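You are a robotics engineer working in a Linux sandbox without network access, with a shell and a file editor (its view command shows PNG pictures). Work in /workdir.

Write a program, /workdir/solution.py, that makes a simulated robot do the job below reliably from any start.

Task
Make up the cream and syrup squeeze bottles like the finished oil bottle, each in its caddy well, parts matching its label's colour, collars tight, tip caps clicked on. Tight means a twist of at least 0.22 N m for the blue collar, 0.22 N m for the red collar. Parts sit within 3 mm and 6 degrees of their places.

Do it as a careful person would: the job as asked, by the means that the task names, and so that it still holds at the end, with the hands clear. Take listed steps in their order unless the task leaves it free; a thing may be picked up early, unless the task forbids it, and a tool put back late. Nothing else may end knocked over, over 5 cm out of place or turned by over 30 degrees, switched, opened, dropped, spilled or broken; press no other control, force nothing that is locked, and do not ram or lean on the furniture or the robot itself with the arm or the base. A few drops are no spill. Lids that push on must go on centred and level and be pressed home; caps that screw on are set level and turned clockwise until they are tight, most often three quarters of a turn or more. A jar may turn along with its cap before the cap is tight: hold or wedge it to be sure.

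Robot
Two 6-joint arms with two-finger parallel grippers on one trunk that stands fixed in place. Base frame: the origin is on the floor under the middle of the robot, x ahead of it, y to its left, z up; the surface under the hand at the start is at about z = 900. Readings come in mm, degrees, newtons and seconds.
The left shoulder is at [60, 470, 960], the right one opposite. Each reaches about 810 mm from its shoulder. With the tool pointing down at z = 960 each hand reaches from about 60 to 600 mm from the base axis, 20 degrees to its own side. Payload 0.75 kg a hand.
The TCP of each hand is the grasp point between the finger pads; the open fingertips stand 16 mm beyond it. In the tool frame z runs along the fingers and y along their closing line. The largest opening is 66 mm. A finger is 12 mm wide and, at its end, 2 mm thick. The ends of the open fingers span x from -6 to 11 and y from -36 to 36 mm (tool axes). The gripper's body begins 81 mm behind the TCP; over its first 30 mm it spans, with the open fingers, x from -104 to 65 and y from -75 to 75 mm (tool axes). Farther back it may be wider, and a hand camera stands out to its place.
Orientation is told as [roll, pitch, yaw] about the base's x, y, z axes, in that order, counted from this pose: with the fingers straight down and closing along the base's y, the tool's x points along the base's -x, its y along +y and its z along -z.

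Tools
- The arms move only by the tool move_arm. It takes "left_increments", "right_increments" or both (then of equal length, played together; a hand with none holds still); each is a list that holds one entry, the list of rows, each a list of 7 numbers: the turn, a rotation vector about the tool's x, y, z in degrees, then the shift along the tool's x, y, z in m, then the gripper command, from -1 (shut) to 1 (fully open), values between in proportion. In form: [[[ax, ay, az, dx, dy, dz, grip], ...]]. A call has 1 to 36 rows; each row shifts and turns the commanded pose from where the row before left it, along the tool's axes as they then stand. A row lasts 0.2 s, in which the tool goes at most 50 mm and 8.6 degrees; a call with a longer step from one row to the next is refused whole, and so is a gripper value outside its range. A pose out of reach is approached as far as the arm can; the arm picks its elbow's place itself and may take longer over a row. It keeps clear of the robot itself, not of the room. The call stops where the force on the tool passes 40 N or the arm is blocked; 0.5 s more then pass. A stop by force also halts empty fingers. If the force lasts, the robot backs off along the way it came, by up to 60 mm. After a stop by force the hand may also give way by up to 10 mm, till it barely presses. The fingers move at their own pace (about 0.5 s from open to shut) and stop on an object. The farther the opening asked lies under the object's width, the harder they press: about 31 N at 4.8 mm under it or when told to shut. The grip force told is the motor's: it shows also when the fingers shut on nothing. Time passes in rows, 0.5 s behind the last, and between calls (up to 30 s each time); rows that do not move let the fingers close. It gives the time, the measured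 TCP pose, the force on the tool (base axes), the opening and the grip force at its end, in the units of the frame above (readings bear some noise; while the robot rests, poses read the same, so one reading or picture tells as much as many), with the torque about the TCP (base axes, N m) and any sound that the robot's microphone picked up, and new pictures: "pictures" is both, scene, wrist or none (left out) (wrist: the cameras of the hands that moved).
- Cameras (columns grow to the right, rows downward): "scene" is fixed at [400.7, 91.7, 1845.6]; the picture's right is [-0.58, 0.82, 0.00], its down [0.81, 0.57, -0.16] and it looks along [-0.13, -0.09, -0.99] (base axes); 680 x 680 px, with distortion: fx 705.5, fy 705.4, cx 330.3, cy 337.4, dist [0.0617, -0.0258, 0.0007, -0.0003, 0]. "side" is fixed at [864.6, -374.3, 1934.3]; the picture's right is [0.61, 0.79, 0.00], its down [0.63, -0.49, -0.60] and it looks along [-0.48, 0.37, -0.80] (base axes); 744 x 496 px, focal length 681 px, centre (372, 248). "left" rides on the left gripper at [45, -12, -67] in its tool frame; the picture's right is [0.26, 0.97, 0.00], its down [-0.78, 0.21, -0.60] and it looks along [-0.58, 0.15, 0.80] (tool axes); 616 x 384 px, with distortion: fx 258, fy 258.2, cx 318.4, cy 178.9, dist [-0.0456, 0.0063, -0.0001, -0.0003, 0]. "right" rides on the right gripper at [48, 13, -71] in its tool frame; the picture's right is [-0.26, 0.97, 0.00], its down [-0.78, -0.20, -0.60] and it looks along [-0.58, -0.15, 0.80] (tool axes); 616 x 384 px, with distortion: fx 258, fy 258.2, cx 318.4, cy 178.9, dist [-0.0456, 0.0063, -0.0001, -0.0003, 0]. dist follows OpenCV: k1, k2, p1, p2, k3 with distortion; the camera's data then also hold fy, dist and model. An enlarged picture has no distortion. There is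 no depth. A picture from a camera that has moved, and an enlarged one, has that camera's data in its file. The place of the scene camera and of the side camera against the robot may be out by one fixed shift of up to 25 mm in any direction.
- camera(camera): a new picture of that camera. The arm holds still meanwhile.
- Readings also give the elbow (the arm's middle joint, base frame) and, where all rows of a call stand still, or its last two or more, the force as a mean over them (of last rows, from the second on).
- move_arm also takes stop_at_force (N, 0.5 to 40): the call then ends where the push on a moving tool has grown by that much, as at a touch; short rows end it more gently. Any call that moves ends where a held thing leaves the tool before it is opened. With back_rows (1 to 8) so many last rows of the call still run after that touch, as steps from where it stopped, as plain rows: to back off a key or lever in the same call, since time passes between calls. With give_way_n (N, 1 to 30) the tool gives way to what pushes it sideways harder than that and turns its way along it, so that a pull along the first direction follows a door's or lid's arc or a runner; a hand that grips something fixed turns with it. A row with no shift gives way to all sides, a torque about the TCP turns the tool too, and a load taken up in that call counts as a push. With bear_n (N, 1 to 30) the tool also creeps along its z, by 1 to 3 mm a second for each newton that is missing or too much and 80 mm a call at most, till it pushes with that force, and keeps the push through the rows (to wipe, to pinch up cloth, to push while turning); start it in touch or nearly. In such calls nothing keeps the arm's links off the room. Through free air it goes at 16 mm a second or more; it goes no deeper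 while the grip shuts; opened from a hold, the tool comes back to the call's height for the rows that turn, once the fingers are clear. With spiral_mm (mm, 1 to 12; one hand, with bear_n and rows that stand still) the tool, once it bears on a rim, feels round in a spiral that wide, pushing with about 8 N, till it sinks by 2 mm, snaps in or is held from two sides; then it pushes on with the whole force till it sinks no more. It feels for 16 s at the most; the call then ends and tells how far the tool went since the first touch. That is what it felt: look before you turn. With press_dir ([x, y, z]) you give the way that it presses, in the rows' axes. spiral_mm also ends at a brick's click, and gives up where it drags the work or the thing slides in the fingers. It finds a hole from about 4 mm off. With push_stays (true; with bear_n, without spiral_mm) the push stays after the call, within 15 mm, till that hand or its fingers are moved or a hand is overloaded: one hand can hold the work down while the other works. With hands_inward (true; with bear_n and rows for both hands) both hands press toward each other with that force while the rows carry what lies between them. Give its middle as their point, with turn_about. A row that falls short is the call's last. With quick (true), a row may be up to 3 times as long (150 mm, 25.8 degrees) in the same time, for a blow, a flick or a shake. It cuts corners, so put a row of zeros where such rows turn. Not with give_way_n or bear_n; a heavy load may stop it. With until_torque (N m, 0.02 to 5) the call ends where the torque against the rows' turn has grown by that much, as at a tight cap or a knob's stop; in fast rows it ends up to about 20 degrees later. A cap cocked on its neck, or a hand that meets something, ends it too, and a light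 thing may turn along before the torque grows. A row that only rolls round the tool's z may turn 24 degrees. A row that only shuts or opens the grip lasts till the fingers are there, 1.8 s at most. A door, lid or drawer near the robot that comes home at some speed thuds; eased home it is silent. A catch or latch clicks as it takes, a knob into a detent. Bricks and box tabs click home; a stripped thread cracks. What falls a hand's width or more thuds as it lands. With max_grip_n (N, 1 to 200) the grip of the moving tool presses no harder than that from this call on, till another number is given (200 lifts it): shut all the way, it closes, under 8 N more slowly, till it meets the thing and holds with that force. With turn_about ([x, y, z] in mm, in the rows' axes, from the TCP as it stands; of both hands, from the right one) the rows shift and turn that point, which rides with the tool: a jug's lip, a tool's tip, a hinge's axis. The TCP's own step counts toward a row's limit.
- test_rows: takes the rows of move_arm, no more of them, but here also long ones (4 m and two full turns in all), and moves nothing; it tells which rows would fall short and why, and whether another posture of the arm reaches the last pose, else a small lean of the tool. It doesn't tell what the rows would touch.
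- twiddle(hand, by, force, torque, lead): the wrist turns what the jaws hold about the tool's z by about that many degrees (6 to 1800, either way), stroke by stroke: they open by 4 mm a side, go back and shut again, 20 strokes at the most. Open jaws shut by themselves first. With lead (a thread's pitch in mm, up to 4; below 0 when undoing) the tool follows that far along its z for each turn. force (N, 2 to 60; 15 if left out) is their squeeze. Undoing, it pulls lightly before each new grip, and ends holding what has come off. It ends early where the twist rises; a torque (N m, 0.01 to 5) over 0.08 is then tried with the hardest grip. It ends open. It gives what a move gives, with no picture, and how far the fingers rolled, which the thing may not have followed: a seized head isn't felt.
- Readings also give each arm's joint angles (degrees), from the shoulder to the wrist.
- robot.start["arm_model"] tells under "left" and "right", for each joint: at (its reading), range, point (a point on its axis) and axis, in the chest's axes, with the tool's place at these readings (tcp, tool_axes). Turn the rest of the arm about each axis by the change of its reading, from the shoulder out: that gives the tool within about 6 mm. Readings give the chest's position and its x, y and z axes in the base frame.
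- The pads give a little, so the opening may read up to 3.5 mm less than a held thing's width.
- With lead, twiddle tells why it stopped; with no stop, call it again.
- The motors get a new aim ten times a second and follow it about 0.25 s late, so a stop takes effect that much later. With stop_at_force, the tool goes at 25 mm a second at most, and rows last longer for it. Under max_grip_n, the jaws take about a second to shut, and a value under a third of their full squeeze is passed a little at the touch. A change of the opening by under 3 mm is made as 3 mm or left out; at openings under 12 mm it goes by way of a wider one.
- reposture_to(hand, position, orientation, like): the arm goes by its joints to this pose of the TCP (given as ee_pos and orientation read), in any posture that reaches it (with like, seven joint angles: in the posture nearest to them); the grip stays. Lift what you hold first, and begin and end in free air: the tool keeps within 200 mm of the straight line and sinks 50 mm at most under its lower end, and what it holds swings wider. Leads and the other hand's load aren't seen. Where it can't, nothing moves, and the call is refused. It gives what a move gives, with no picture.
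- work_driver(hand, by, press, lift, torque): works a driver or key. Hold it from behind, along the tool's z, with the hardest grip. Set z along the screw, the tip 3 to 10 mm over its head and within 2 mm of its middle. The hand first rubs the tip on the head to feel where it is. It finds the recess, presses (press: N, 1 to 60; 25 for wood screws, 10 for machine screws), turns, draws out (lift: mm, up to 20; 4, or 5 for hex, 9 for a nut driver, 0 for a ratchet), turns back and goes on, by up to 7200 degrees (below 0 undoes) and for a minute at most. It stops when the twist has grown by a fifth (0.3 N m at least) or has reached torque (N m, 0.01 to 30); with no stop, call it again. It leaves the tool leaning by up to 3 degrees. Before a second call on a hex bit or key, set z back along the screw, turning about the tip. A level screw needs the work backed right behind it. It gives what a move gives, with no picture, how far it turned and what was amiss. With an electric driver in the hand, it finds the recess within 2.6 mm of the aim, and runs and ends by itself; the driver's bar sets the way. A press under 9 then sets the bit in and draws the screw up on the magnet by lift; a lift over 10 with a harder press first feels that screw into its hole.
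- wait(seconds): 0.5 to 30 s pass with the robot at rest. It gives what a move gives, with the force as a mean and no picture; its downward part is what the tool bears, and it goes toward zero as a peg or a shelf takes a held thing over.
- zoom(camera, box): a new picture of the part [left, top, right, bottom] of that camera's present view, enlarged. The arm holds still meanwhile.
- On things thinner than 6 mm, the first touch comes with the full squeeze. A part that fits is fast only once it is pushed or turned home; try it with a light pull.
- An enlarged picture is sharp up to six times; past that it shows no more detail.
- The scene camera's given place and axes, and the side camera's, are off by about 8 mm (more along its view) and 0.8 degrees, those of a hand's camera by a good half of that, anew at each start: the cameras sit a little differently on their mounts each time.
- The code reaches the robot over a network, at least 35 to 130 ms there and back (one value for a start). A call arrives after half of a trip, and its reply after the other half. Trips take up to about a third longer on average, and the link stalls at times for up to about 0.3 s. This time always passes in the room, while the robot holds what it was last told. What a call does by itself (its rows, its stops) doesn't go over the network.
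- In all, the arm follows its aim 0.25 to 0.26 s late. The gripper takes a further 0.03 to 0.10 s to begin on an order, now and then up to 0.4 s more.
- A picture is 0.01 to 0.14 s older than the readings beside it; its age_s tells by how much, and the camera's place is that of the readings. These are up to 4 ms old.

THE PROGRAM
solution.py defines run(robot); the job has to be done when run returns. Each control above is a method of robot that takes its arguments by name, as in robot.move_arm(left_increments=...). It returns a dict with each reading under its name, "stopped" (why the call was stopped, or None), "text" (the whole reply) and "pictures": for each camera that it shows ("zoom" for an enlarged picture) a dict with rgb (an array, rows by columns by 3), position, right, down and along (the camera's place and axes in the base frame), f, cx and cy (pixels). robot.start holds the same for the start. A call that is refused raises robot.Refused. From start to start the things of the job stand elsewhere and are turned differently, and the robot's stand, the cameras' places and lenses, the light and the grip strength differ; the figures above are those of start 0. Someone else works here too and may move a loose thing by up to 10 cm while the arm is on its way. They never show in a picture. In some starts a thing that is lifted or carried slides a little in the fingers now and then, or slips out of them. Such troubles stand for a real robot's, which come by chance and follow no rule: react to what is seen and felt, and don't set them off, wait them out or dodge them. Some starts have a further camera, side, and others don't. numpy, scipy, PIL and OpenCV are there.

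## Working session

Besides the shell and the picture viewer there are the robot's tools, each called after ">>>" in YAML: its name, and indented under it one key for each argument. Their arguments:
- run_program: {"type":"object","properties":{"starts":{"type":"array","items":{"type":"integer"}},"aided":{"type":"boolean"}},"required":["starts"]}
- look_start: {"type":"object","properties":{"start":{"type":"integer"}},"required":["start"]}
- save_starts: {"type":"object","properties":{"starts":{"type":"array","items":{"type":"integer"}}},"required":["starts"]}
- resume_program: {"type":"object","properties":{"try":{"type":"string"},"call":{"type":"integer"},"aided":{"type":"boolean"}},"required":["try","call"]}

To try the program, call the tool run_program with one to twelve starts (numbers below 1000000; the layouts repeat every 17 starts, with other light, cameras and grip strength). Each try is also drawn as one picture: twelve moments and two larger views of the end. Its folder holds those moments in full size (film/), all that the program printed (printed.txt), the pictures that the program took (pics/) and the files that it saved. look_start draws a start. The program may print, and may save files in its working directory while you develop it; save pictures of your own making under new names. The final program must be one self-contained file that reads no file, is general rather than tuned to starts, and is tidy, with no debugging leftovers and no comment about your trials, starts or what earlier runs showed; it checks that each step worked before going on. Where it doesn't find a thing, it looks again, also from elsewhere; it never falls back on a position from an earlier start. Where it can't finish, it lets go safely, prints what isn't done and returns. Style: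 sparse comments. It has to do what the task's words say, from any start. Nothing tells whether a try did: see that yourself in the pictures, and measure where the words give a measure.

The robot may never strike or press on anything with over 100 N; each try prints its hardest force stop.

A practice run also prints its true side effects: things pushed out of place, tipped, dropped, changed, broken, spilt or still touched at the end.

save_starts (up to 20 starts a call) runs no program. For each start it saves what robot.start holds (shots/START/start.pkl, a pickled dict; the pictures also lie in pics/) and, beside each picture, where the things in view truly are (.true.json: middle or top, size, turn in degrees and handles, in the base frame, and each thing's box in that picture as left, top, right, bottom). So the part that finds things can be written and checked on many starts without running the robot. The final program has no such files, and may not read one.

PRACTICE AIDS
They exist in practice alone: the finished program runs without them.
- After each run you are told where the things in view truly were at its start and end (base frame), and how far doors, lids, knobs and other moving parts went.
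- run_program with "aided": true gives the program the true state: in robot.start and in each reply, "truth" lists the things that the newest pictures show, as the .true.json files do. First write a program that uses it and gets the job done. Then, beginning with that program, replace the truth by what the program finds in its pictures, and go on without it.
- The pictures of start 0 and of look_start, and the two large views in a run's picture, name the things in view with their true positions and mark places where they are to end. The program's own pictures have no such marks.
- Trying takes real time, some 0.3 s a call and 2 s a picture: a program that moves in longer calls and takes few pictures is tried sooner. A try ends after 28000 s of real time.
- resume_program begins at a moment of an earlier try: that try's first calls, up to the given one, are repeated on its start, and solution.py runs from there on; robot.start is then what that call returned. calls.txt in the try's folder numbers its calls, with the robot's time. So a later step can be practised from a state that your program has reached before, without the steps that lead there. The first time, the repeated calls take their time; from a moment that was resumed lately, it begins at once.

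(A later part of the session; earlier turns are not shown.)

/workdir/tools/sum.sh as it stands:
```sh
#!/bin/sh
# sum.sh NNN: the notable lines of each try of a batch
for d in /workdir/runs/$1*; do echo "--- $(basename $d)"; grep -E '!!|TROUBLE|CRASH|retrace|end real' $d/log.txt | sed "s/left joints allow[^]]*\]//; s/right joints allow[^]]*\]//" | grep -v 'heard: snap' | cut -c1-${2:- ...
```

>>> run_program:
  starts: [207,209,210,211,212,213,216,217,218,220,206,208]
  aided: true

```text
start 207: the program ran to its end; ended at 850 s after 548 calls; force stops 0; side effects: none; picture: runs/018_start207/film.png
truly, at the start (base frame, mm): stone caddy middle [508.0, -29.0, 918.0], turned -79.0 degrees; cream squeeze bottle middle [349.0, 113.0, 962.0], turned 77.0 degrees; blue nozzle middle [351.0, 10.0, 925.0], turned -125.0 degrees; syrup squeeze bottle middle [385.0, -162.0, 962.0], turned 38.0 degrees; red nozzle middle [453.0, -235.0, 925.0], turned -82.0 degrees; blue collar middle [379.0, 199.0, 908.0], turned 52.0 degrees; blue tip cap middle [406.0, 50.0, 909.0], turned 78.0 degrees; red collar middle [395.0, -366.0, 908.0], turned -121.0 degrees; red tip cap middle [410.0, -66.0, 909.0], turned 117.0 degrees; finished oil bottle middle [515.0, 192.0, 985.0], turned -96.0 degrees; top baking cabinet drawer middle [527.0, -320.0, 779.0], slid to 0.0 (shut 0.0, open 475.0)
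truly, at the end (base frame, mm): stone caddy middle [508.0, -30.0, 918.0], turned -79.0 degrees; cream squeeze bottle middle [498.0, 18.0, 970.0], turned 13.0 degrees; blue nozzle middle [498.0, 18.0, 1048.0], turned -75.0 degrees; syrup squeeze bottle middle [517.0, -76.0, 970.0], turned 13.0 degrees; red nozzle middle [517.0, -76.0, 1048.0], turned -84.0 degrees; blue collar middle [498.0, 18.0, 1029.0], turned 58.0 degrees; blue tip cap middle [498.0, 18.0, 1069.0], turned 108.0 degrees; red collar middle [517.0, -76.0, 1029.0], turned -130.0 degrees; red tip cap middle [517.0, -76.0, 1069.0], turned 97.0 degrees; finished oil bottle middle [515.0, 192.0, 985.0], turned -96.0 degrees
truly, parts that move: top baking cabinet drawer slides from 0 (shut) to 475 (open) mm: 0 at the start, 0 to 0 on the way, 0 at the end; toaster oven door turns from 0 (shut) to 88 (open) degrees: -0 at the start, -0 to -0 on the way, -0 at the end; second baking cabinet drawer slides from 0 (shut) to 475 (open) mm: 0 at the start, 0 to 0 on the way, 0 at the end; dial turns from 0 (shut) to 355 (open) degrees: 0 at the start, 0 to 0 on the way, 0 at the end
Both bottles are made up.
[548 850s] end real 1432s cpu 147s pics 121

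start 209: the program ran to its end; ended at 1015 s after 631 calls; force stops 0; side effects: none; picture: runs/018_start209/film.png
truly, at the start (base frame, mm): stone caddy middle [531.0, 139.0, 918.0], turned 168.0 degrees; cream squeeze bottle middle [546.0, 297.0, 962.0], turned -105.0 degrees; blue nozzle middle [407.0, 22.0, 925.0], turned -21.0 degrees; syrup squeeze bottle middle [455.0, -108.0, 962.0], turned -72.0 degrees; red nozzle middle [391.0, 296.0, 925.0], turned 176.0 degrees; blue collar middle [485.0, 382.0, 908.0], turned 25.0 degrees; blue tip cap middle [378.0, 81.0, 909.0], turned 166.0 degrees; red collar middle [568.0, -12.0, 908.0], turned 63.0 degrees; red tip cap middle [430.0, 230.0, 909.0], turned 68.0 degrees; finished oil bottle middle [565.0, 392.0, 985.0], turned -96.0 degrees; steel vanilla cup middle [715.0, 532.0, 953.0], turned -90.0 degrees
truly, at the end (base frame, mm): stone caddy middle [531.0, 139.0, 918.0], turned 168.0 degrees; cream squeeze bottle middle [578.0, 129.0, 970.0], turned -101.0 degrees; blue nozzle middle [578.0, 129.0, 1048.0], turned 21.0 degrees; syrup squeeze bottle middle [484.0, 150.0, 970.0], turned -12.0 degrees; red nozzle middle [484.0, 150.0, 1048.0], turned 170.0 degrees; blue collar middle [578.0, 129.0, 1029.0], turned -30.0 degrees; blue tip cap middle [578.0, 129.0, 1069.0], turned -152.0 degrees; red collar middle [484.0, 150.0, 1029.0], turned 22.0 degrees; red tip cap middle [484.0, 150.0, 1069.0], turned 115.0 degrees; finished oil bottle middle [565.0, 392.0, 985.0], turned -96.0 degrees
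truly, parts that move: dial turns from 0 (shut) to 355 (open) degrees: 0 at the start, 0 to 0 on the way, 0 at the end; top baking cabinet drawer slides from 0 (shut) to 475 (open) mm: 0 at the start, 0 to 0 on the way, 0 at the end; toaster oven door turns from 0 (shut) to 88 (open) degrees: -0 at the start, -0 to -0 on the way, -0 at the end; second baking cabinet drawer slides from 0 (shut) to 475 (open) mm: 0 at the start, 0 to 0 on the way, 0 at the end; right crockery cupboard door turns from 0 (shut) to 108 (open) degrees: 0 at the start, 0 to 0 on the way, 0 at the end; third baking cabinet drawer slides from 0 (shut) to 475 (open) mm: 0 at the start, 0 to 0 on the way, 0 at the end
Trouble: the red cap does not go into its seat.
Trouble: the red nozzle does not show where it should.
Trouble: the red nozzle does not show where it should.
Both bottles are made up.
[631 1015s] end real 1570s cpu 199s pics 153

start 210: the program ran to its end; ended at 907 s after 546 calls; force stops 0; side effects: none; picture: runs/018_start210/film.png
truly, at the start (base frame, mm): stone caddy middle [477.0, 99.0, 918.0], turned 162.0 degrees; cream squeeze bottle middle [387.0, 309.0, 962.0], turned -119.0 degrees; blue nozzle middle [485.0, 232.0, 925.0], turned 64.0 degrees; syrup squeeze bottle middle [467.0, -294.0, 962.0], turned -86.0 degrees; red nozzle middle [481.0, -111.0, 925.0], turned 49.0 degrees; blue collar middle [437.0, -51.0, 908.0], turned -73.0 degrees; blue tip cap middle [336.0, 187.0, 909.0], turned -101.0 degrees; red collar middle [534.0, -40.0, 908.0], turned -82.0 degrees; red tip cap middle [400.0, 207.0, 909.0], turned 57.0 degrees; finished oil bottle middle [515.0, 292.0, 985.0], turned -96.0 degrees
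truly, at the end (base frame, mm): stone caddy middle [477.0, 99.0, 918.0], turned 162.0 degrees; cream squeeze bottle middle [522.0, 85.0, 970.0], turned -107.0 degrees; blue nozzle middle [522.0, 85.0, 1048.0], turned 35.0 degrees; syrup squeeze bottle middle [431.0, 114.0, 970.0], turned -17.0 degrees; red nozzle middle [431.0, 114.0, 1048.0], turned 61.0 degrees; blue collar middle [522.0, 85.0, 1029.0], turned -67.0 degrees; blue tip cap middle [522.0, 85.0, 1069.0], turned -117.0 degrees; red collar middle [431.0, 114.0, 1029.0], turned -102.0 degrees; red tip cap middle [431.0, 114.0, 1069.0], turned 52.0 degrees; finished oil bottle middle [515.0, 292.0, 985.0], turned -96.0 degrees
truly, parts that move: top baking cabinet drawer slides from 0 (shut) to 475 (open) mm: 0 at the start, 0 to 0 on the way, 0 at the end; toaster oven temperature dial turns from 0 (shut) to 270 (open) degrees: 0 at the start, 0 to 0 on the way, 0 at the end; toaster oven door turns from 0 (shut) to 88 (open) degrees: -0 at the start, -0 to -0 on the way, -0 at the end; dial turns from 0 (shut) to 355 (open) degrees: 0 at the start, 0 to 0 on the way, 0 at the end; right crockery cupboard door turns from 0 (shut) to 108 (open) degrees: 0 at the start, 0 to 0 on the way, 0 at the end; toaster oven timer dial turns from 0 (shut) to 270 (open) degrees: 0 at the start, 0 to 0 on the way, 0 at the end
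Trouble: the fingers did not close on the red nozzle.
Both bottles are made up.
[546 907s] end real 1440s cpu 153s pics 121

start 211: the program ran to its end; ended at 842 s after 515 calls; force stops 0; side effects: none; picture: runs/018_start211/film.png
truly, at the start (base frame, mm): stone caddy middle [416.0, -7.0, 918.0], turned -2.0 degrees; cream squeeze bottle middle [335.0, 170.0, 962.0], turned 165.0 degrees; blue nozzle middle [315.0, -182.0, 925.0], turned 123.0 degrees; syrup squeeze bottle middle [506.0, -321.0, 962.0], turned 151.0 degrees; red nozzle middle [446.0, -222.0, 925.0], turned -29.0 degrees; blue collar middle [414.0, 121.0, 908.0], turned -22.0 degrees; blue tip cap middle [336.0, 85.0, 909.0], turned -155.0 degrees; red collar middle [383.0, -125.0, 908.0], turned 145.0 degrees; red tip cap middle [413.0, -298.0, 909.0], turned 32.0 degrees; cinnamon stick middle [603.0, 487.0, 942.0], turned -148.0 degrees; steel vanilla cup middle [615.0, 332.0, 953.0], turned -90.0 degrees; finished oil bottle middle [465.0, 192.0, 985.0], turned -96.0 degrees; top baking cabinet drawer middle [477.0, -320.0, 779.0], slid to 0.0 (shut 0.0, open 475.0); tasting spoon middle [730.0, 328.0, 945.0], turned 3.0 degrees; tongs middle [686.0, -121.0, 915.0], turned 0.0 degrees; butcher block board middle [774.0, 583.0, 919.0], turned -90.0 degrees
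truly, at the end (base frame, mm): stone caddy middle [416.0, -7.0, 918.0], turned -2.0 degrees; cream squeeze bottle middle [368.0, -5.0, 970.0], turned 89.0 degrees; blue nozzle middle [368.0, -5.0, 1048.0], turned 132.0 degrees; syrup squeeze bottle middle [464.0, -8.0, 970.0], turned 178.0 degrees; red nozzle middle [464.0, -8.0, 1048.0], turned -28.0 degrees; blue collar middle [368.0, -5.0, 1029.0], turned -80.0 degrees; blue tip cap middle [368.0, -5.0, 1069.0], turned -133.0 degrees; red collar middle [464.0, -8.0, 1029.0], turned 75.0 degrees; red tip cap middle [464.0, -8.0, 1069.0], turned 78.0 degrees; finished oil bottle middle [465.0, 192.0, 985.0], turned -96.0 degrees; cinnamon stick middle [603.0, 487.0, 942.0], turned -148.0 degrees
truly, parts that move: top baking cabinet drawer slides from 0 (shut) to 475 (open) mm: 0 at the start, 0 to 0 on the way, 0 at the end; toaster oven door turns from 0 (shut) to 88 (open) degrees: -0 at the start, -0 to -0 on the way, -0 at the end; toaster oven temperature dial turns from 0 (shut) to 270 (open) degrees: 0 at the start, 0 to 0 on the way, 0 at the end; toaster oven timer dial turns from 0 (shut) to 270 (open) degrees: 0 at the start, 0 to 0 on the way, 0 at the end; dial turns from 0 (shut) to 355 (open) degrees: 0 at the start, 0 to 0 on the way, 0 at the end
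Both bottles are made up.
[515 842s] end real 1309s cpu 147s pics 117

start 212: the program ran to its end; ended at 811 s after 476 calls; force stops 0; side effects: none; picture: runs/018_start212/film.png
truly, at the start (base frame, mm): stone caddy middle [445.0, 30.0, 918.0], turned -90.0 degrees; cream squeeze bottle middle [330.0, 44.0, 962.0], turned -127.0 degrees; blue nozzle middle [488.0, 205.0, 925.0], turned -10.0 degrees; syrup squeeze bottle middle [475.0, -134.0, 962.0], turned 134.0 degrees; red nozzle middle [398.0, 169.0, 925.0], turned -4.0 degrees; blue collar middle [340.0, 124.0, 908.0], turned 79.0 degrees; blue tip cap middle [304.0, 231.0, 909.0], turned 101.0 degrees; red collar middle [334.0, -80.0, 908.0], turned 46.0 degrees; red tip cap middle [400.0, -155.0, 909.0], turned 146.0 degrees; finished oil bottle middle [465.0, 292.0, 985.0], turned -96.0 degrees; mug middle [660.0, 90.0, 947.0], turned 110.0 degrees; top baking cabinet drawer middle [477.0, -220.0, 779.0], slid to 0.0 (shut 0.0, open 475.0); steel vanilla cup middle [615.0, 432.0, 953.0], turned -90.0 degrees; tongs middle [686.0, -21.0, 915.0], turned 0.0 degrees
truly, at the end (base frame, mm): stone caddy middle [445.0, 30.0, 918.0], turned -90.0 degrees; cream squeeze bottle middle [445.0, 78.0, 970.0], turned -178.0 degrees; blue nozzle middle [445.0, 78.0, 1048.0], turned -96.0 degrees; syrup squeeze bottle middle [445.0, -18.0, 970.0], turned -179.0 degrees; red nozzle middle [445.0, -17.0, 1048.0], turned -63.0 degrees; blue collar middle [445.0, 78.0, 1029.0], turned 53.0 degrees; blue tip cap middle [445.0, 78.0, 1069.0], turned 93.0 degrees; red collar middle [445.0, -18.0, 1029.0], turned 3.0 degrees; red tip cap middle [445.0, -17.0, 1070.0], turned 173.0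 degrees; finished oil bottle middle [465.0, 292.0, 985.0], turned -96.0 degrees; steel vanilla cup middle [615.0, 432.0, 953.0], turned -90.0 degrees
truly, parts that move: top baking cabinet drawer slides from 0 (shut) to 475 (open) mm: 0 at the start, 0 to 0 on the way, 0 at the end; toaster oven temperature dial turns from 0 (shut) to 270 (open) degrees: 0 at the start, 0 to 0 on the way, 0 at the end; toaster oven door turns from 0 (shut) to 88 (open) degrees: -0 at the start, -0 to -0 on the way, -0 at the end; toaster oven timer dial turns from 0 (shut) to 270 (open) degrees: 0 at the start, 0 to 0 on the way, 0 at the end; dial turns from 0 (shut) to 355 (open) degrees: 0 at the start, 0 to 0 on the way, 0 at the end; right crockery cupboard door turns from 0 (shut) to 108 (open) degrees: 0 at the start, 0 to 0 on the way, 0 at the end
Both bottles are made up.
[476 811s] end real 1317s cpu 144s pics 112

start 213: the program ran to its end; ended at 865 s after 488 calls; force stops 0; side effects: none; picture: runs/018_start213/film.png
truly, at the start (base frame, mm): stone caddy middle [470.0, 37.0, 918.0], turned -95.0 degrees; cream squeeze bottle middle [378.0, 201.0, 962.0], turned 129.0 degrees; blue nozzle middle [380.0, 7.0, 925.0], turned 93.0 degrees; syrup squeeze bottle middle [345.0, -56.0, 962.0], turned -53.0 degrees; red nozzle middle [308.0, 259.0, 925.0], turned 1.0 degrees; blue collar middle [519.0, 229.0, 908.0], turned 9.0 degrees; blue tip cap middle [379.0, 124.0, 909.0], turned -117.0 degrees; red collar middle [313.0, 94.0, 908.0], turned -148.0 degrees; red tip cap middle [458.0, -171.0, 909.0], turned 109.0 degrees; finished oil bottle middle [465.0, 342.0, 985.0], turned -96.0 degrees; mug middle [660.0, 140.0, 947.0],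 turned 110.0 degrees; top baking cabinet drawer middle [477.0, -170.0, 779.0], slid to 0.0 (shut 0.0, open 475.0)
truly, at the end (base frame, mm): stone caddy middle [470.0, 37.0, 918.0], turned -95.0 degrees; cream squeeze bottle middle [473.0, 86.0, 970.0], turned 176.0 degrees; blue nozzle middle [473.0, 85.0, 1048.0], turned 106.0 degrees; syrup squeeze bottle middle [466.0, -11.0, 970.0], turned -3.0 degrees; red nozzle middle [465.0, -11.0, 1048.0], turned -25.0 degrees; blue collar middle [473.0, 86.0, 1029.0], turned -54.0 degrees; blue tip cap middle [473.0, 85.0, 1069.0], turned -88.0 degrees; red collar middle [466.0, -11.0, 1029.0], turned -166.0 degrees; red tip cap middle [465.0, -11.0, 1069.0], turned 134.0 degrees; finished oil bottle middle [465.0, 342.0, 985.0], turned -96.0 degrees; steel vanilla cup middle [615.0, 482.0, 953.0], turned -90.0 degrees
truly, parts that move: top baking cabinet drawer slides from 0 (shut) to 475 (open) mm: 0 at the start, 0 to 0 on the way, 0 at the end; toaster oven temperature dial turns from 0 (shut) to 270 (open) degrees: 0 at the start, 0 to 0 on the way, 0 at the end; toaster oven timer dial turns from 0 (shut) to 270 (open) degrees: 0 at the start, 0 to 0 on the way, 0 at the end; toaster oven door turns from 0 (shut) to 88 (open) degrees: -0 at the start, -0 to -0 on the way, -0 at the end; dial turns from 0 (shut) to 355 (open) degrees: 0 at the start, 0 to 0 on the way, 0 at the end
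Both bottles are made up.
[488 865s] end real 1385s cpu 163s pics 116

start 216: the program ran to its end; ended at 845 s after 462 calls; force stops 0; side effects: none; picture: runs/018_start216/film.png
truly, at the start (base frame, mm): stone caddy middle [422.0, -1.0, 918.0], turned 172.0 degrees; cream squeeze bottle middle [517.0, 103.0, 962.0], turned -84.0 degrees; blue nozzle middle [337.0, 204.0, 925.0], turned 115.0 degrees; syrup squeeze bottle middle [421.0, -217.0, 962.0], turned -176.0 degrees; red nozzle middle [295.0, -176.0, 925.0], turned -57.0 degrees; blue collar middle [361.0, 136.0, 908.0], turned -66.0 degrees; blue tip cap middle [414.0, 97.0, 909.0], turned 113.0 degrees; red collar middle [454.0, -140.0, 908.0], turned 141.0 degrees; red tip cap middle [317.0, -262.0, 909.0], turned 8.0 degrees; finished oil bottle middle [465.0, 242.0, 985.0], turned -96.0 degrees; top baking cabinet drawer middle [477.0, -270.0, 779.0], slid to 0.0 (shut 0.0, open 475.0); tongs middle [686.0, -71.0, 915.0], turned 0.0 degrees
truly, at the end (base frame, mm): stone caddy middle [422.0, -1.0, 918.0], turned 172.0 degrees; cream squeeze bottle middle [469.0, -7.0, 970.0], turned -98.0 degrees; blue nozzle middle [470.0, -7.0, 1048.0], turned 104.0 degrees; syrup squeeze bottle middle [375.0, 6.0, 970.0], turned -99.0 degrees; red nozzle middle [285.0, -217.0, 925.0], turned -51.0 degrees; blue collar middle [469.0, -7.0, 1029.0], turned -104.0 degrees; blue tip cap middle [470.0, -7.0, 1069.0], turned 87.0 degrees; red collar middle [454.0, -140.0, 908.0], turned 141.0 degrees; red tip cap middle [317.0, -262.0, 909.0], turned 8.0 degrees; finished oil bottle middle [465.0, 242.0, 985.0], turned -96.0 degrees
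truly, parts that move: top baking cabinet drawer slides from 0 (shut) to 475 (open) mm: 0 at the start, 0 to 0 on the way, 0 at the end; toaster oven door turns from 0 (shut) to 88 (open) degrees: -0 at the start, -0 to -0 on the way, -0 at the end; toaster oven temperature dial turns from 0 (shut) to 270 (open) degrees: 0 at the start, 0 to 0 on the way, 0 at the end; toaster oven timer dial turns from 0 (shut) to 270 (open) degrees: 0 at the start, 0 to 0 on the way, 0 at the end; dial turns from 0 (shut) to 355 (open) degrees: 0 at the start, 0 to 0 on the way, 0 at the end; right crockery cupboard door turns from 0 (shut) to 108 (open) degrees: 0 at the start, 0 to 0 on the way, 0 at the end; second baking cabinet drawer slides from 0 (shut) to 475 (open) mm: 0 at the start, 0 to 0 on the way, 0 at the end
Trouble: the fingers did not close on the red nozzle.
Trouble: the fingers did not close on the red nozzle.
Trouble: the fingers did not close on the red nozzle.
Trouble: the fingers did not close on the red nozzle.
Trouble: the fingers did not close on the red nozzle.
Trouble: the way to the red nozzle has changed.
Trouble: the fingers did not close on the red nozzle.
Trouble: the fingers did not close on the red nozzle.
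Trouble: the fingers did not close on the red nozzle.
Trouble: the fingers did not close on the red nozzle.
Not done: red collar, red nozzle, red cap.
[462 845s] end real 1312s cpu 189s pics 128

start 217: the program ran to its end; ended at 877 s after 514 calls; force stops 0; side effects: none; picture: runs/018_start217/film.png
truly, at the start (base frame, mm): stone caddy middle [370.0, 168.0, 918.0], turned -9.0 degrees; cream squeeze bottle middle [413.0, 315.0, 962.0], turned 48.0 degrees; blue nozzle middle [462.0, 8.0, 925.0], turned -83.0 degrees; syrup squeeze bottle middle [306.0, -184.0, 962.0], turned 5.0 degrees; red nozzle middle [404.0, -149.0, 925.0], turned -20.0 degrees; blue collar middle [359.0, -4.0, 908.0], turned 85.0 degrees; blue tip cap middle [526.0, 229.0, 909.0], turned -45.0 degrees; red collar middle [362.0, 67.0, 908.0], turned -106.0 degrees; red tip cap middle [316.0, -115.0, 909.0], turned -20.0 degrees; finished oil bottle middle [465.0, 392.0, 985.0], turned -96.0 degrees; top baking cabinet drawer middle [477.0, -120.0, 779.0], slid to 0.0 (shut 0.0, open 475.0); mug middle [660.0, 190.0, 947.0], turned 110.0 degrees; tongs middle [686.0, 79.0, 915.0], turned 0.0 degrees
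truly, at the end (base frame, mm): stone caddy middle [370.0, 168.0, 918.0], turned -10.0 degrees; cream squeeze bottle middle [323.0, 176.0, 970.0], turned -9.0 degrees; blue nozzle middle [323.0, 175.0, 1048.0], turned -76.0 degrees; syrup squeeze bottle middle [418.0, 160.0, 970.0], turned 81.0 degrees; red nozzle middle [418.0, 160.0, 1048.0], turned 18.0 degrees; blue collar middle [323.0, 176.0, 1029.0], turned 84.0 degrees; blue tip cap middle [323.0, 175.0, 1069.0], turned -75.0 degrees; red collar middle [418.0, 160.0, 1029.0], turned -165.0 degrees; red tip cap middle [418.0, 160.0, 1069.0], turned 6.0 degrees; finished oil bottle middle [465.0, 392.0, 985.0], turned -96.0 degrees; steel vanilla cup middle [615.0, 532.0, 953.0], turned -90.0 degrees
truly, parts that move: top baking cabinet drawer slides from 0 (shut) to 475 (open) mm: 0 at the start, 0 to 0 on the way, 0 at the end; toaster oven temperature dial turns from 0 (shut) to 270 (open) degrees: 0 at the start, 0 to 0 on the way, 0 at the end; toaster oven timer dial turns from 0 (shut) to 270 (open) degrees: 0 at the start, 0 to 0 on the way, 0 at the end; toaster oven door turns from 0 (shut) to 88 (open) degrees: -0 at the start, -0 to -0 on the way, -0 at the end; dial turns from 0 (shut) to 355 (open) degrees: 0 at the start, 0 to 0 on the way, 0 at the end
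Trouble: stopped in row 4 (left hand): the held thing left the tool; the commanded pose is now the measured one.
Both bottles are made up.
[514 877s] end real 1368s cpu 158s pics 119

start 218: the program ran to its end; ended at 791 s after 478 calls; force stops 0; side effects: none; picture: runs/018_start218/film.png
truly, at the start (base frame, mm): stone caddy middle [401.0, -188.0, 918.0], turned -82.0 degrees; cream squeeze bottle middle [356.0, -22.0, 962.0], turned 107.0 degrees; blue nozzle middle [295.0, -90.0, 925.0], turned 63.0 degrees; syrup squeeze bottle middle [336.0, -465.0, 962.0], turned 80.0 degrees; red nozzle middle [420.0, 2.0, 925.0], turned 160.0 degrees; blue collar middle [394.0, 97.0, 908.0], turned -13.0 degrees; blue tip cap middle [292.0, 66.0, 909.0], turned 94.0 degrees; red collar middle [281.0, -198.0, 908.0], turned 67.0 degrees; red tip cap middle [358.0, -364.0, 909.0], turned 11.0 degrees; cinnamon stick middle [603.0, 387.0, 942.0], turned -148.0 degrees; steel vanilla cup middle [615.0, 232.0, 953.0], turned -90.0 degrees; top baking cabinet drawer middle [477.0, -420.0, 779.0], slid to 0.0 (shut 0.0, open 475.0); mug middle [660.0, -110.0, 947.0], turned 110.0 degrees; finished oil bottle middle [465.0, 92.0, 985.0], turned -96.0 degrees; tongs middle [686.0, -221.0, 915.0], turned 0.0 degrees; butcher block board middle [774.0, 483.0, 919.0], turned -90.0 degrees
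truly, at the end (base frame, mm): stone caddy middle [401.0, -188.0, 918.0], turned -82.0 degrees; cream squeeze bottle middle [394.0, -141.0, 970.0], turned 99.0 degrees; blue nozzle middle [394.0, -141.0, 1048.0], turned 43.0 degrees; syrup squeeze bottle middle [408.0, -236.0, 970.0], turned 99.0 degrees; red nozzle middle [408.0, -236.0, 1048.0], turned 149.0 degrees; blue collar middle [394.0, -141.0, 1029.0], turned -39.0 degrees; blue tip cap middle [394.0, -141.0, 1069.0], turned 70.0 degrees; red collar middle [408.0, -236.0, 1029.0], turned 15.0 degrees; red tip cap middle [408.0, -236.0, 1069.0], turned 24.0 degrees; cinnamon stick middle [603.0, 387.0, 942.0], turned -148.0 degrees
truly, parts that move: top baking cabinet drawer slides from 0 (shut) to 475 (open) mm: 0 at the start, 0 to 0 on the way, 0 at the end; toaster oven door turns from 0 (shut) to 88 (open) degrees: -0 at the start, -0 to -0 on the way, -0 at the end; dial turns from 0 (shut) to 355 (open) degrees: 0 at the start, 0 to 0 on the way, 0 at the end; right crockery cupboard door turns from 0 (shut) to 108 (open) degrees: 0 at the start, 0 to 0 on the way, 0 at the end
Both bottles are made up.
[478 791s] end real 1279s cpu 141s pics 114

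start 220: the program ran to its end; ended at 854 s after 528 calls; force stops 0; side effects: none; picture: runs/018_start220/film.png
truly, at the start (base frame, mm): stone caddy middle [449.0, 52.0, 918.0], turned -72.0 degrees; cream squeeze bottle middle [305.0, -17.0, 962.0], turned 110.0 degrees; blue nozzle middle [342.0, 77.0, 925.0], turned -91.0 degrees; syrup squeeze bottle middle [340.0, -190.0, 962.0], turned -92.0 degrees; red nozzle middle [386.0, -90.0, 925.0], turned -8.0 degrees; blue collar middle [321.0, 323.0, 908.0], turned 109.0 degrees; blue tip cap middle [295.0, 45.0, 909.0], turned 6.0 degrees; red collar middle [352.0, 209.0, 908.0], turned -101.0 degrees; red tip cap middle [481.0, -146.0, 909.0], turned 50.0 degrees; finished oil bottle middle [465.0, 292.0, 985.0], turned -96.0 degrees; top baking cabinet drawer middle [477.0, -220.0, 779.0], slid to 0.0 (shut 0.0, open 475.0); mug middle [660.0, 90.0, 947.0], turned 110.0 degrees
truly, at the end (base frame, mm): stone caddy middle [449.0, 52.0, 918.0], turned -72.0 degrees; cream squeeze bottle middle [435.0, 98.0, 970.0], turned 108.0 degrees; blue nozzle middle [436.0, 98.0, 1048.0], turned -77.0 degrees; syrup squeeze bottle middle [464.0, 7.0, 970.0], turned -161.0 degrees; red nozzle middle [464.0, 6.0, 1048.0], turned -9.0 degrees; blue collar middle [435.0, 98.0, 1029.0], turned 39.0 degrees; blue tip cap middle [436.0, 98.0, 1069.0], turned 22.0 degrees; red collar middle [464.0, 7.0, 1029.0], turned -141.0 degrees; red tip cap middle [464.0, 6.0, 1069.0], turned 86.0 degrees; finished oil bottle middle [465.0, 292.0, 985.0], turned -96.0 degrees; steel vanilla cup middle [615.0, 432.0, 953.0], turned -90.0 degrees
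truly, parts that move: top baking cabinet drawer slides from 0 (shut) to 475 (open) mm: 0 at the start, 0 to 0 on the way, 0 at the end; toaster oven temperature dial turns from 0 (shut) to 270 (open) degrees: 0 at the start, 0 to 0 on the way, 0 at the end; toaster oven door turns from 0 (shut) to 88 (open) degrees: -0 at the start, -0 to -0 on the way, -0 at the end; toaster oven timer dial turns from 0 (shut) to 270 (open) degrees: 0 at the start, 0 to 0 on the way, 0 at the end; second baking cabinet drawer slides from 0 (shut) to 475 (open) mm: 0 at the start, 0 to 0 on the way, 0 at the end; dial turns from 0 (shut) to 355 (open) degrees: 0 at the start, 0 to 0 on the way, 0 at the end; third baking cabinet drawer slides from 0 (shut) to 475 (open) mm: 0 at the start, 0 to 0 on the way, 0 at the end; right crockery cupboard door turns from 0 (shut) to 108 (open) degrees: 0 at the start, 0 to 0 on the way, 0 at the end
Both bottles are made up.
[528 854s] end real 1345s cpu 149s pics 118

start 206: the program ran to its end; ended at 839 s after 519 calls; force stops 0; side effects: none; picture: runs/018_start206/film.png
truly, at the start (base frame, mm): stone caddy middle [444.0, 110.0, 918.0], turned 86.0 degrees; cream squeeze bottle middle [380.0, 271.0, 962.0], turned 156.0 degrees; blue nozzle middle [337.0, 80.0, 925.0], turned 102.0 degrees; syrup squeeze bottle middle [421.0, -68.0, 962.0], turned 78.0 degrees; red nozzle middle [394.0, -204.0, 925.0], turned -160.0 degrees; blue collar middle [375.0, 362.0, 908.0], turned -46.0 degrees; blue tip cap middle [367.0, -3.0, 909.0], turned -158.0 degrees; red collar middle [289.0, 285.0, 908.0], turned 0.0 degrees; red tip cap middle [510.0, -65.0, 909.0], turned -163.0 degrees; finished oil bottle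 middle [465.0, 392.0, 985.0], turned -96.0 degrees; top baking cabinet drawer middle [477.0, -120.0, 779.0], slid to 0.0 (shut 0.0, open 475.0); mug middle [660.0, 190.0, 947.0], turned 110.0 degrees
truly, at the end (base frame, mm): stone caddy middle [444.0, 110.0, 918.0], turned 86.0 degrees; cream squeeze bottle middle [440.0, 62.0, 970.0], turned 176.0 degrees; blue nozzle middle [440.0, 61.0, 1048.0], turned 118.0 degrees; syrup squeeze bottle middle [448.0, 158.0, 970.0], turned 177.0 degrees; red nozzle middle [448.0, 158.0, 1048.0], turned -101.0 degrees; blue collar middle [440.0, 62.0, 1029.0], turned -97.0 degrees; blue tip cap middle [440.0, 61.0, 1069.0], turned 173.0 degrees; red collar middle [448.0, 158.0, 1029.0], turned -9.0 degrees; red tip cap middle [448.0, 158.0, 1069.0], turned -164.0 degrees; finished oil bottle middle [465.0, 392.0, 985.0], turned -96.0 degrees; steel vanilla cup middle [615.0, 532.0, 953.0], turned -90.0 degrees
truly, parts that move: top baking cabinet drawer slides from 0 (shut) to 475 (open) mm: 0 at the start, 0 to 0 on the way, 0 at the end; toaster oven temperature dial turns from 0 (shut) to 270 (open) degrees: 0 at the start, 0 to 0 on the way, 0 at the end; toaster oven timer dial turns from 0 (shut) to 270 (open) degrees: 0 at the start, 0 to 0 on the way, 0 at the end; toaster oven door turns from 0 (shut) to 88 (open) degrees: -0 at the start, -0 to -0 on the way, -0 at the end; dial turns from 0 (shut) to 355 (open) degrees: 0 at the start, 0 to 0 on the way, 0 at the end; right crockery cupboard door turns from 0 (shut) to 108 (open) degrees: 0 at the start, 0 to 0 on the way, 0 at the end; second baking cabinet drawer slides from 0 (shut) to 475 (open) mm: 0 at the start, 0 to 0 on the way, 0 at the end
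Both bottles are made up.
[519 839s] end real 1293s cpu 134s pics 117

start 208: the program ran to its end; ended at 212 s after 75 calls; force stops 0; side effects: none; picture: runs/018_start208/film.png
truly, at the start (base frame, mm): stone caddy middle [465.0, 70.0, 918.0], turned 104.0 degrees; cream squeeze bottle middle [429.0, 327.0, 962.0], turned 106.0 degrees; blue nozzle middle [371.0, 228.0, 925.0], turned 81.0 degrees; syrup squeeze bottle middle [364.0, -109.0, 962.0], turned 158.0 degrees; red nozzle middle [501.0, -152.0, 925.0], turned 57.0 degrees; blue collar middle [339.0, 21.0, 908.0], turned -105.0 degrees; blue tip cap middle [342.0, 274.0, 909.0], turned -61.0 degrees; red collar middle [492.0, -78.0, 908.0], turned 41.0 degrees; red tip cap middle [434.0, -102.0, 909.0], turned -160.0 degrees; finished oil bottle middle [515.0, 292.0, 985.0], turned -96.0 degrees; top baking cabinet drawer middle [527.0, -220.0, 779.0], slid to 0.0 (shut 0.0, open 475.0)
truly, at the end (base frame, mm): stone caddy middle [465.0, 70.0, 918.0], turned 104.0 degrees; cream squeeze bottle middle [429.0, 327.0, 962.0], turned 106.0 degrees; blue nozzle middle [371.0, 228.0, 925.0], turned 81.0 degrees; syrup squeeze bottle middle [364.0, -109.0, 962.0], turned 158.0 degrees; red nozzle middle [501.0, -152.0, 925.0], turned 57.0 degrees; blue collar middle [339.0, 21.0, 908.0], turned -105.0 degrees; blue tip cap middle [342.0, 274.0, 909.0], turned -61.0 degrees; red collar middle [492.0, -78.0, 908.0], turned 41.0 degrees; red tip cap middle [434.0, -102.0, 909.0], turned -160.0 degrees; finished oil bottle middle [515.0, 292.0, 985.0], turned -96.0 degrees
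truly, parts that move: top baking cabinet drawer slides from 0 (shut) to 475 (open) mm: 0 at the start, 0 to 0 on the way, 0 at the end; toaster oven temperature dial turns from 0 (shut) to 270 (open) degrees: 0 at the start, 0 to 0 on the way, 0 at the end; toaster oven door turns from 0 (shut) to 88 (open) degrees: -0 at the start, -0 to -0 on the way, -0 at the end; dial turns from 0 (shut) to 355 (open) degrees: 0 at the start, 0 to 0 on the way, 0 at the end
Trouble: the labels of the wells are not to be seen.
Trouble: the arm fell short.
Not done: blue collar, red collar, blue nozzle, red nozzle, blue bottle, red bottle, blue cap, red cap.
[75 212s] end real 389s cpu 58s pics 45
```

```bash
cd /workdir; mkdir -p bak/v3; cp parts/* dev/sol.py bak/v3/; tools/sum.sh 018 170
```

```text
--- 018_start206
[519 839s] end real 1293s cpu 134s pics 117
snaps 2 plans rbo:l49c6 rno:l56c20 rco:l28c0 rca:l42c2 bbo:l42c2 bno:l28c8 bco:l28c0 bca:l35c1 
--- 018_start207
[548 850s] end real 1432s cpu 147s pics 121
snaps 2 plans rbo:r35c0 rno:r35c8 rco:r42c1 rca:r42c2 bbo:l42c1 bno:l42c9 bco:l42c1 bca:l42c2 
--- 018_start208
[28 75s]   pic25 retrace right blue nozzle True 0.61
[28 75s]   pic26 retrace right blue cap False 0.54
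[48 122s] TROUBLE the labels of the wells are not to be seen
[64 176s]   pic51 retrace right blue nozzle False 0.51
[64 176s]   pic52 retrace right blue cap False 0.42
[73 202s] TROUBLE the arm fell short
[75 212s] end real 389s cpu 58s pics 45
snaps 0 plans 
--- 018_start209
[505 783s]   pic119 retrace left red nozzle True 0.61
[516 799s]   pic123 retrace left red nozzle False 0.55
[527 815s]   pic127 retrace left red nozzle False 0.55
[536 830s] TROUBLE the red cap does not go into its seat
[556 864s]   pic135 retrace left red nozzle False 0.57
[558 864s] TROUBLE the red nozzle does not show where it should
[563 878s]   pic141 retrace left red nozzle False 0.00
[570 887s]   pic143 retrace left red nozzle False 0.00
[572 887s] TROUBLE the red nozzle does not show where it should
[578 907s]   pic149 retrace left red nozzle False 0.45
[581 918s]   pic151 retrace left red nozzle False 0.41
[584 932s]   pic153 retrace left red nozzle False 0.00
[586 940s]   pic155 retrace left red nozzle True 1.00
[631 1015s] end real 1570s cpu 199s pics 153
snaps 2 plans bbo:l35c2 bno:l42c9 bco:l42c1 bca:l42c1 rbo:l56c5 rno:l28c8 rco:l49c4 rca:l28c1 rca:l35c1 rca:l28c1 
--- 018_start210
[307 512s] TROUBLE the fingers did not close on the red nozzle
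[546 907s] end real 1440s cpu 153s pics 121
snaps 2 plans bbo:l35c0 bno:l35c9 bco:l42c0 bca:l42c1 rbo:r49c4 rno:l49c14 rno:l49c13 rco:r35c15a rco:l35c0 rca:l28c0 
--- 018_start211
[515 842s] end real 1309s cpu 147s pics 117
snaps 2 plans rbo:r42c2 bbo:l35c1 rno:r35c9 rco:r42c3 rca:r42c1 bno:r28c8 bco:l35c0 bca:l35c0 
--- 018_start212
[23 55s]   pic19 retrace right blue nozzle False 0.56
[25 67s]   pic22 retrace right blue nozzle True 0.67
[476 811s] end real 1317s cpu 144s pics 112
snaps 2 plans bbo:l35c1 rbo:r35c0 bno:l21c11 bco:l35c0 bca:l28c1 rno:l42c9 rco:r35c0 rca:r35c1 
--- 018_start213
[471 821s]   pic118 retrace right red cap False 0.53
[488 865s] end real 1385s cpu 163s pics 116
snaps 2 plans bbo:l35c0 rbo:r42c1 bno:l28c7 bco:l35c0 bca:l35c1 rno:l42c9 rco:r42c0 rca:r42c1 
--- 018_start216
[28 74s]   pic25 retrace right red bottle True 0.83
[72 169s]   pic40 retrace right caddy True 0.84
[72 169s]   pic41 retrace right red bottle True 0.87
[74 176s]   pic43 retrace right blue nozzle True 0.80
[83 187s]   pic46 retrace right blue nozzle True 0.67
[83 187s]   pic47 retrace right red bottle True 0.87
[86 195s]   pic49 retrace right red bottle True 0.89
[108 227s]   pic56 retrace right red bottle True 0.90
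[112 244s]   pic58 retrace left caddy True 0.90
[112 244s]   pic59 retrace left blue nozzle True 0.91
[173 352s]   pic78 retrace right blue collar True 0.66
[173 352s]   pic79 retrace right blue cap True 1.00
[330 596s]   pic102 retrace right red collar False 0.40
[339 610s] TROUBLE the fingers did not close on the red nozzle
[346 627s]   pic109 retrace right red collar False 0.30
[354 640s] TROUBLE the fingers did not close on the red nozzle
[368 666s] TROUBLE the fingers did not close on the red nozzle
[382 691s] TROUBLE the fingers did not close on the red nozzle
[397 718s] TROUBLE the fingers did not close on the red nozzle
[406 737s]   pic129 retrace right red nozzle False 0.00
[407 737s] TROUBLE the way to the red nozzle has changed
[415 754s] TROUBLE the fingers did not close on the red nozzle
[430 780s] TROUBLE the fingers did not close on the red nozzle
[443 802s] TROUBLE the fingers did not close on the red nozzle
[456 825s] TROUBLE the fingers did not close on the red nozzle
[459 834s]   pic146 retrace right red nozzle False 0.00
[462 845s] end real 1312s cpu 189s pics 128
snaps 1 plans bbo:l49c4 rbo:r35c1 bno:l42c9 bco:l42c2 bca:l42c4 rno:r28c8 rno:r28c8 rno:r28c8 rno:r28c8 rno:r28c8 rno:r28c8 rno:r28c9 rno:r28c8 rno:r28c8 rno:r28c8 
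--- 018_start217
[40 116s] !! stopped=stopped in row 4 (left hand): the held thing left the tool; the commanded pose is now the measured one |  stopped in row 4 (left hand): the held thin
[40 116s] TROUBLE stopped in row 4 (left hand): the held thing left the tool; the commanded pose is now the measured one
[514 877s] end real 1368s cpu 158s pics 119
snaps 2 plans rbo:l49c4 rbo:l49c4 bbo:l35c3 rno:l49c12 rco:l28c5 rca:l35c0 bno:l28c8 bco:l35c0 bca:l35c0 
--- 018_start218
[478 791s] end real 1279s cpu 141s pics 114
snaps 2 plans rbo:r35c0 bbo:r35c1 rno:r28c8 rco:r35c0 rca:r28c0 bno:r28c7 bco:r35c0 bca:r35c0 
--- 018_start220
[17 33s]   pic15 retrace left red nozzle False 0.55
[20 45s]   pic19 retrace left red nozzle False 0.00
[22 53s]   pic22 retrace left red nozzle True 0.72
[528 854s] end real 1345s cpu 149s pics 118
snaps 2 plans rbo:r42c2 bbo:l35c0 rno:l35c9 rco:l42c1 rca:r42c1 bno:l28c8 bco:l35c0 bca:l28c0 
```

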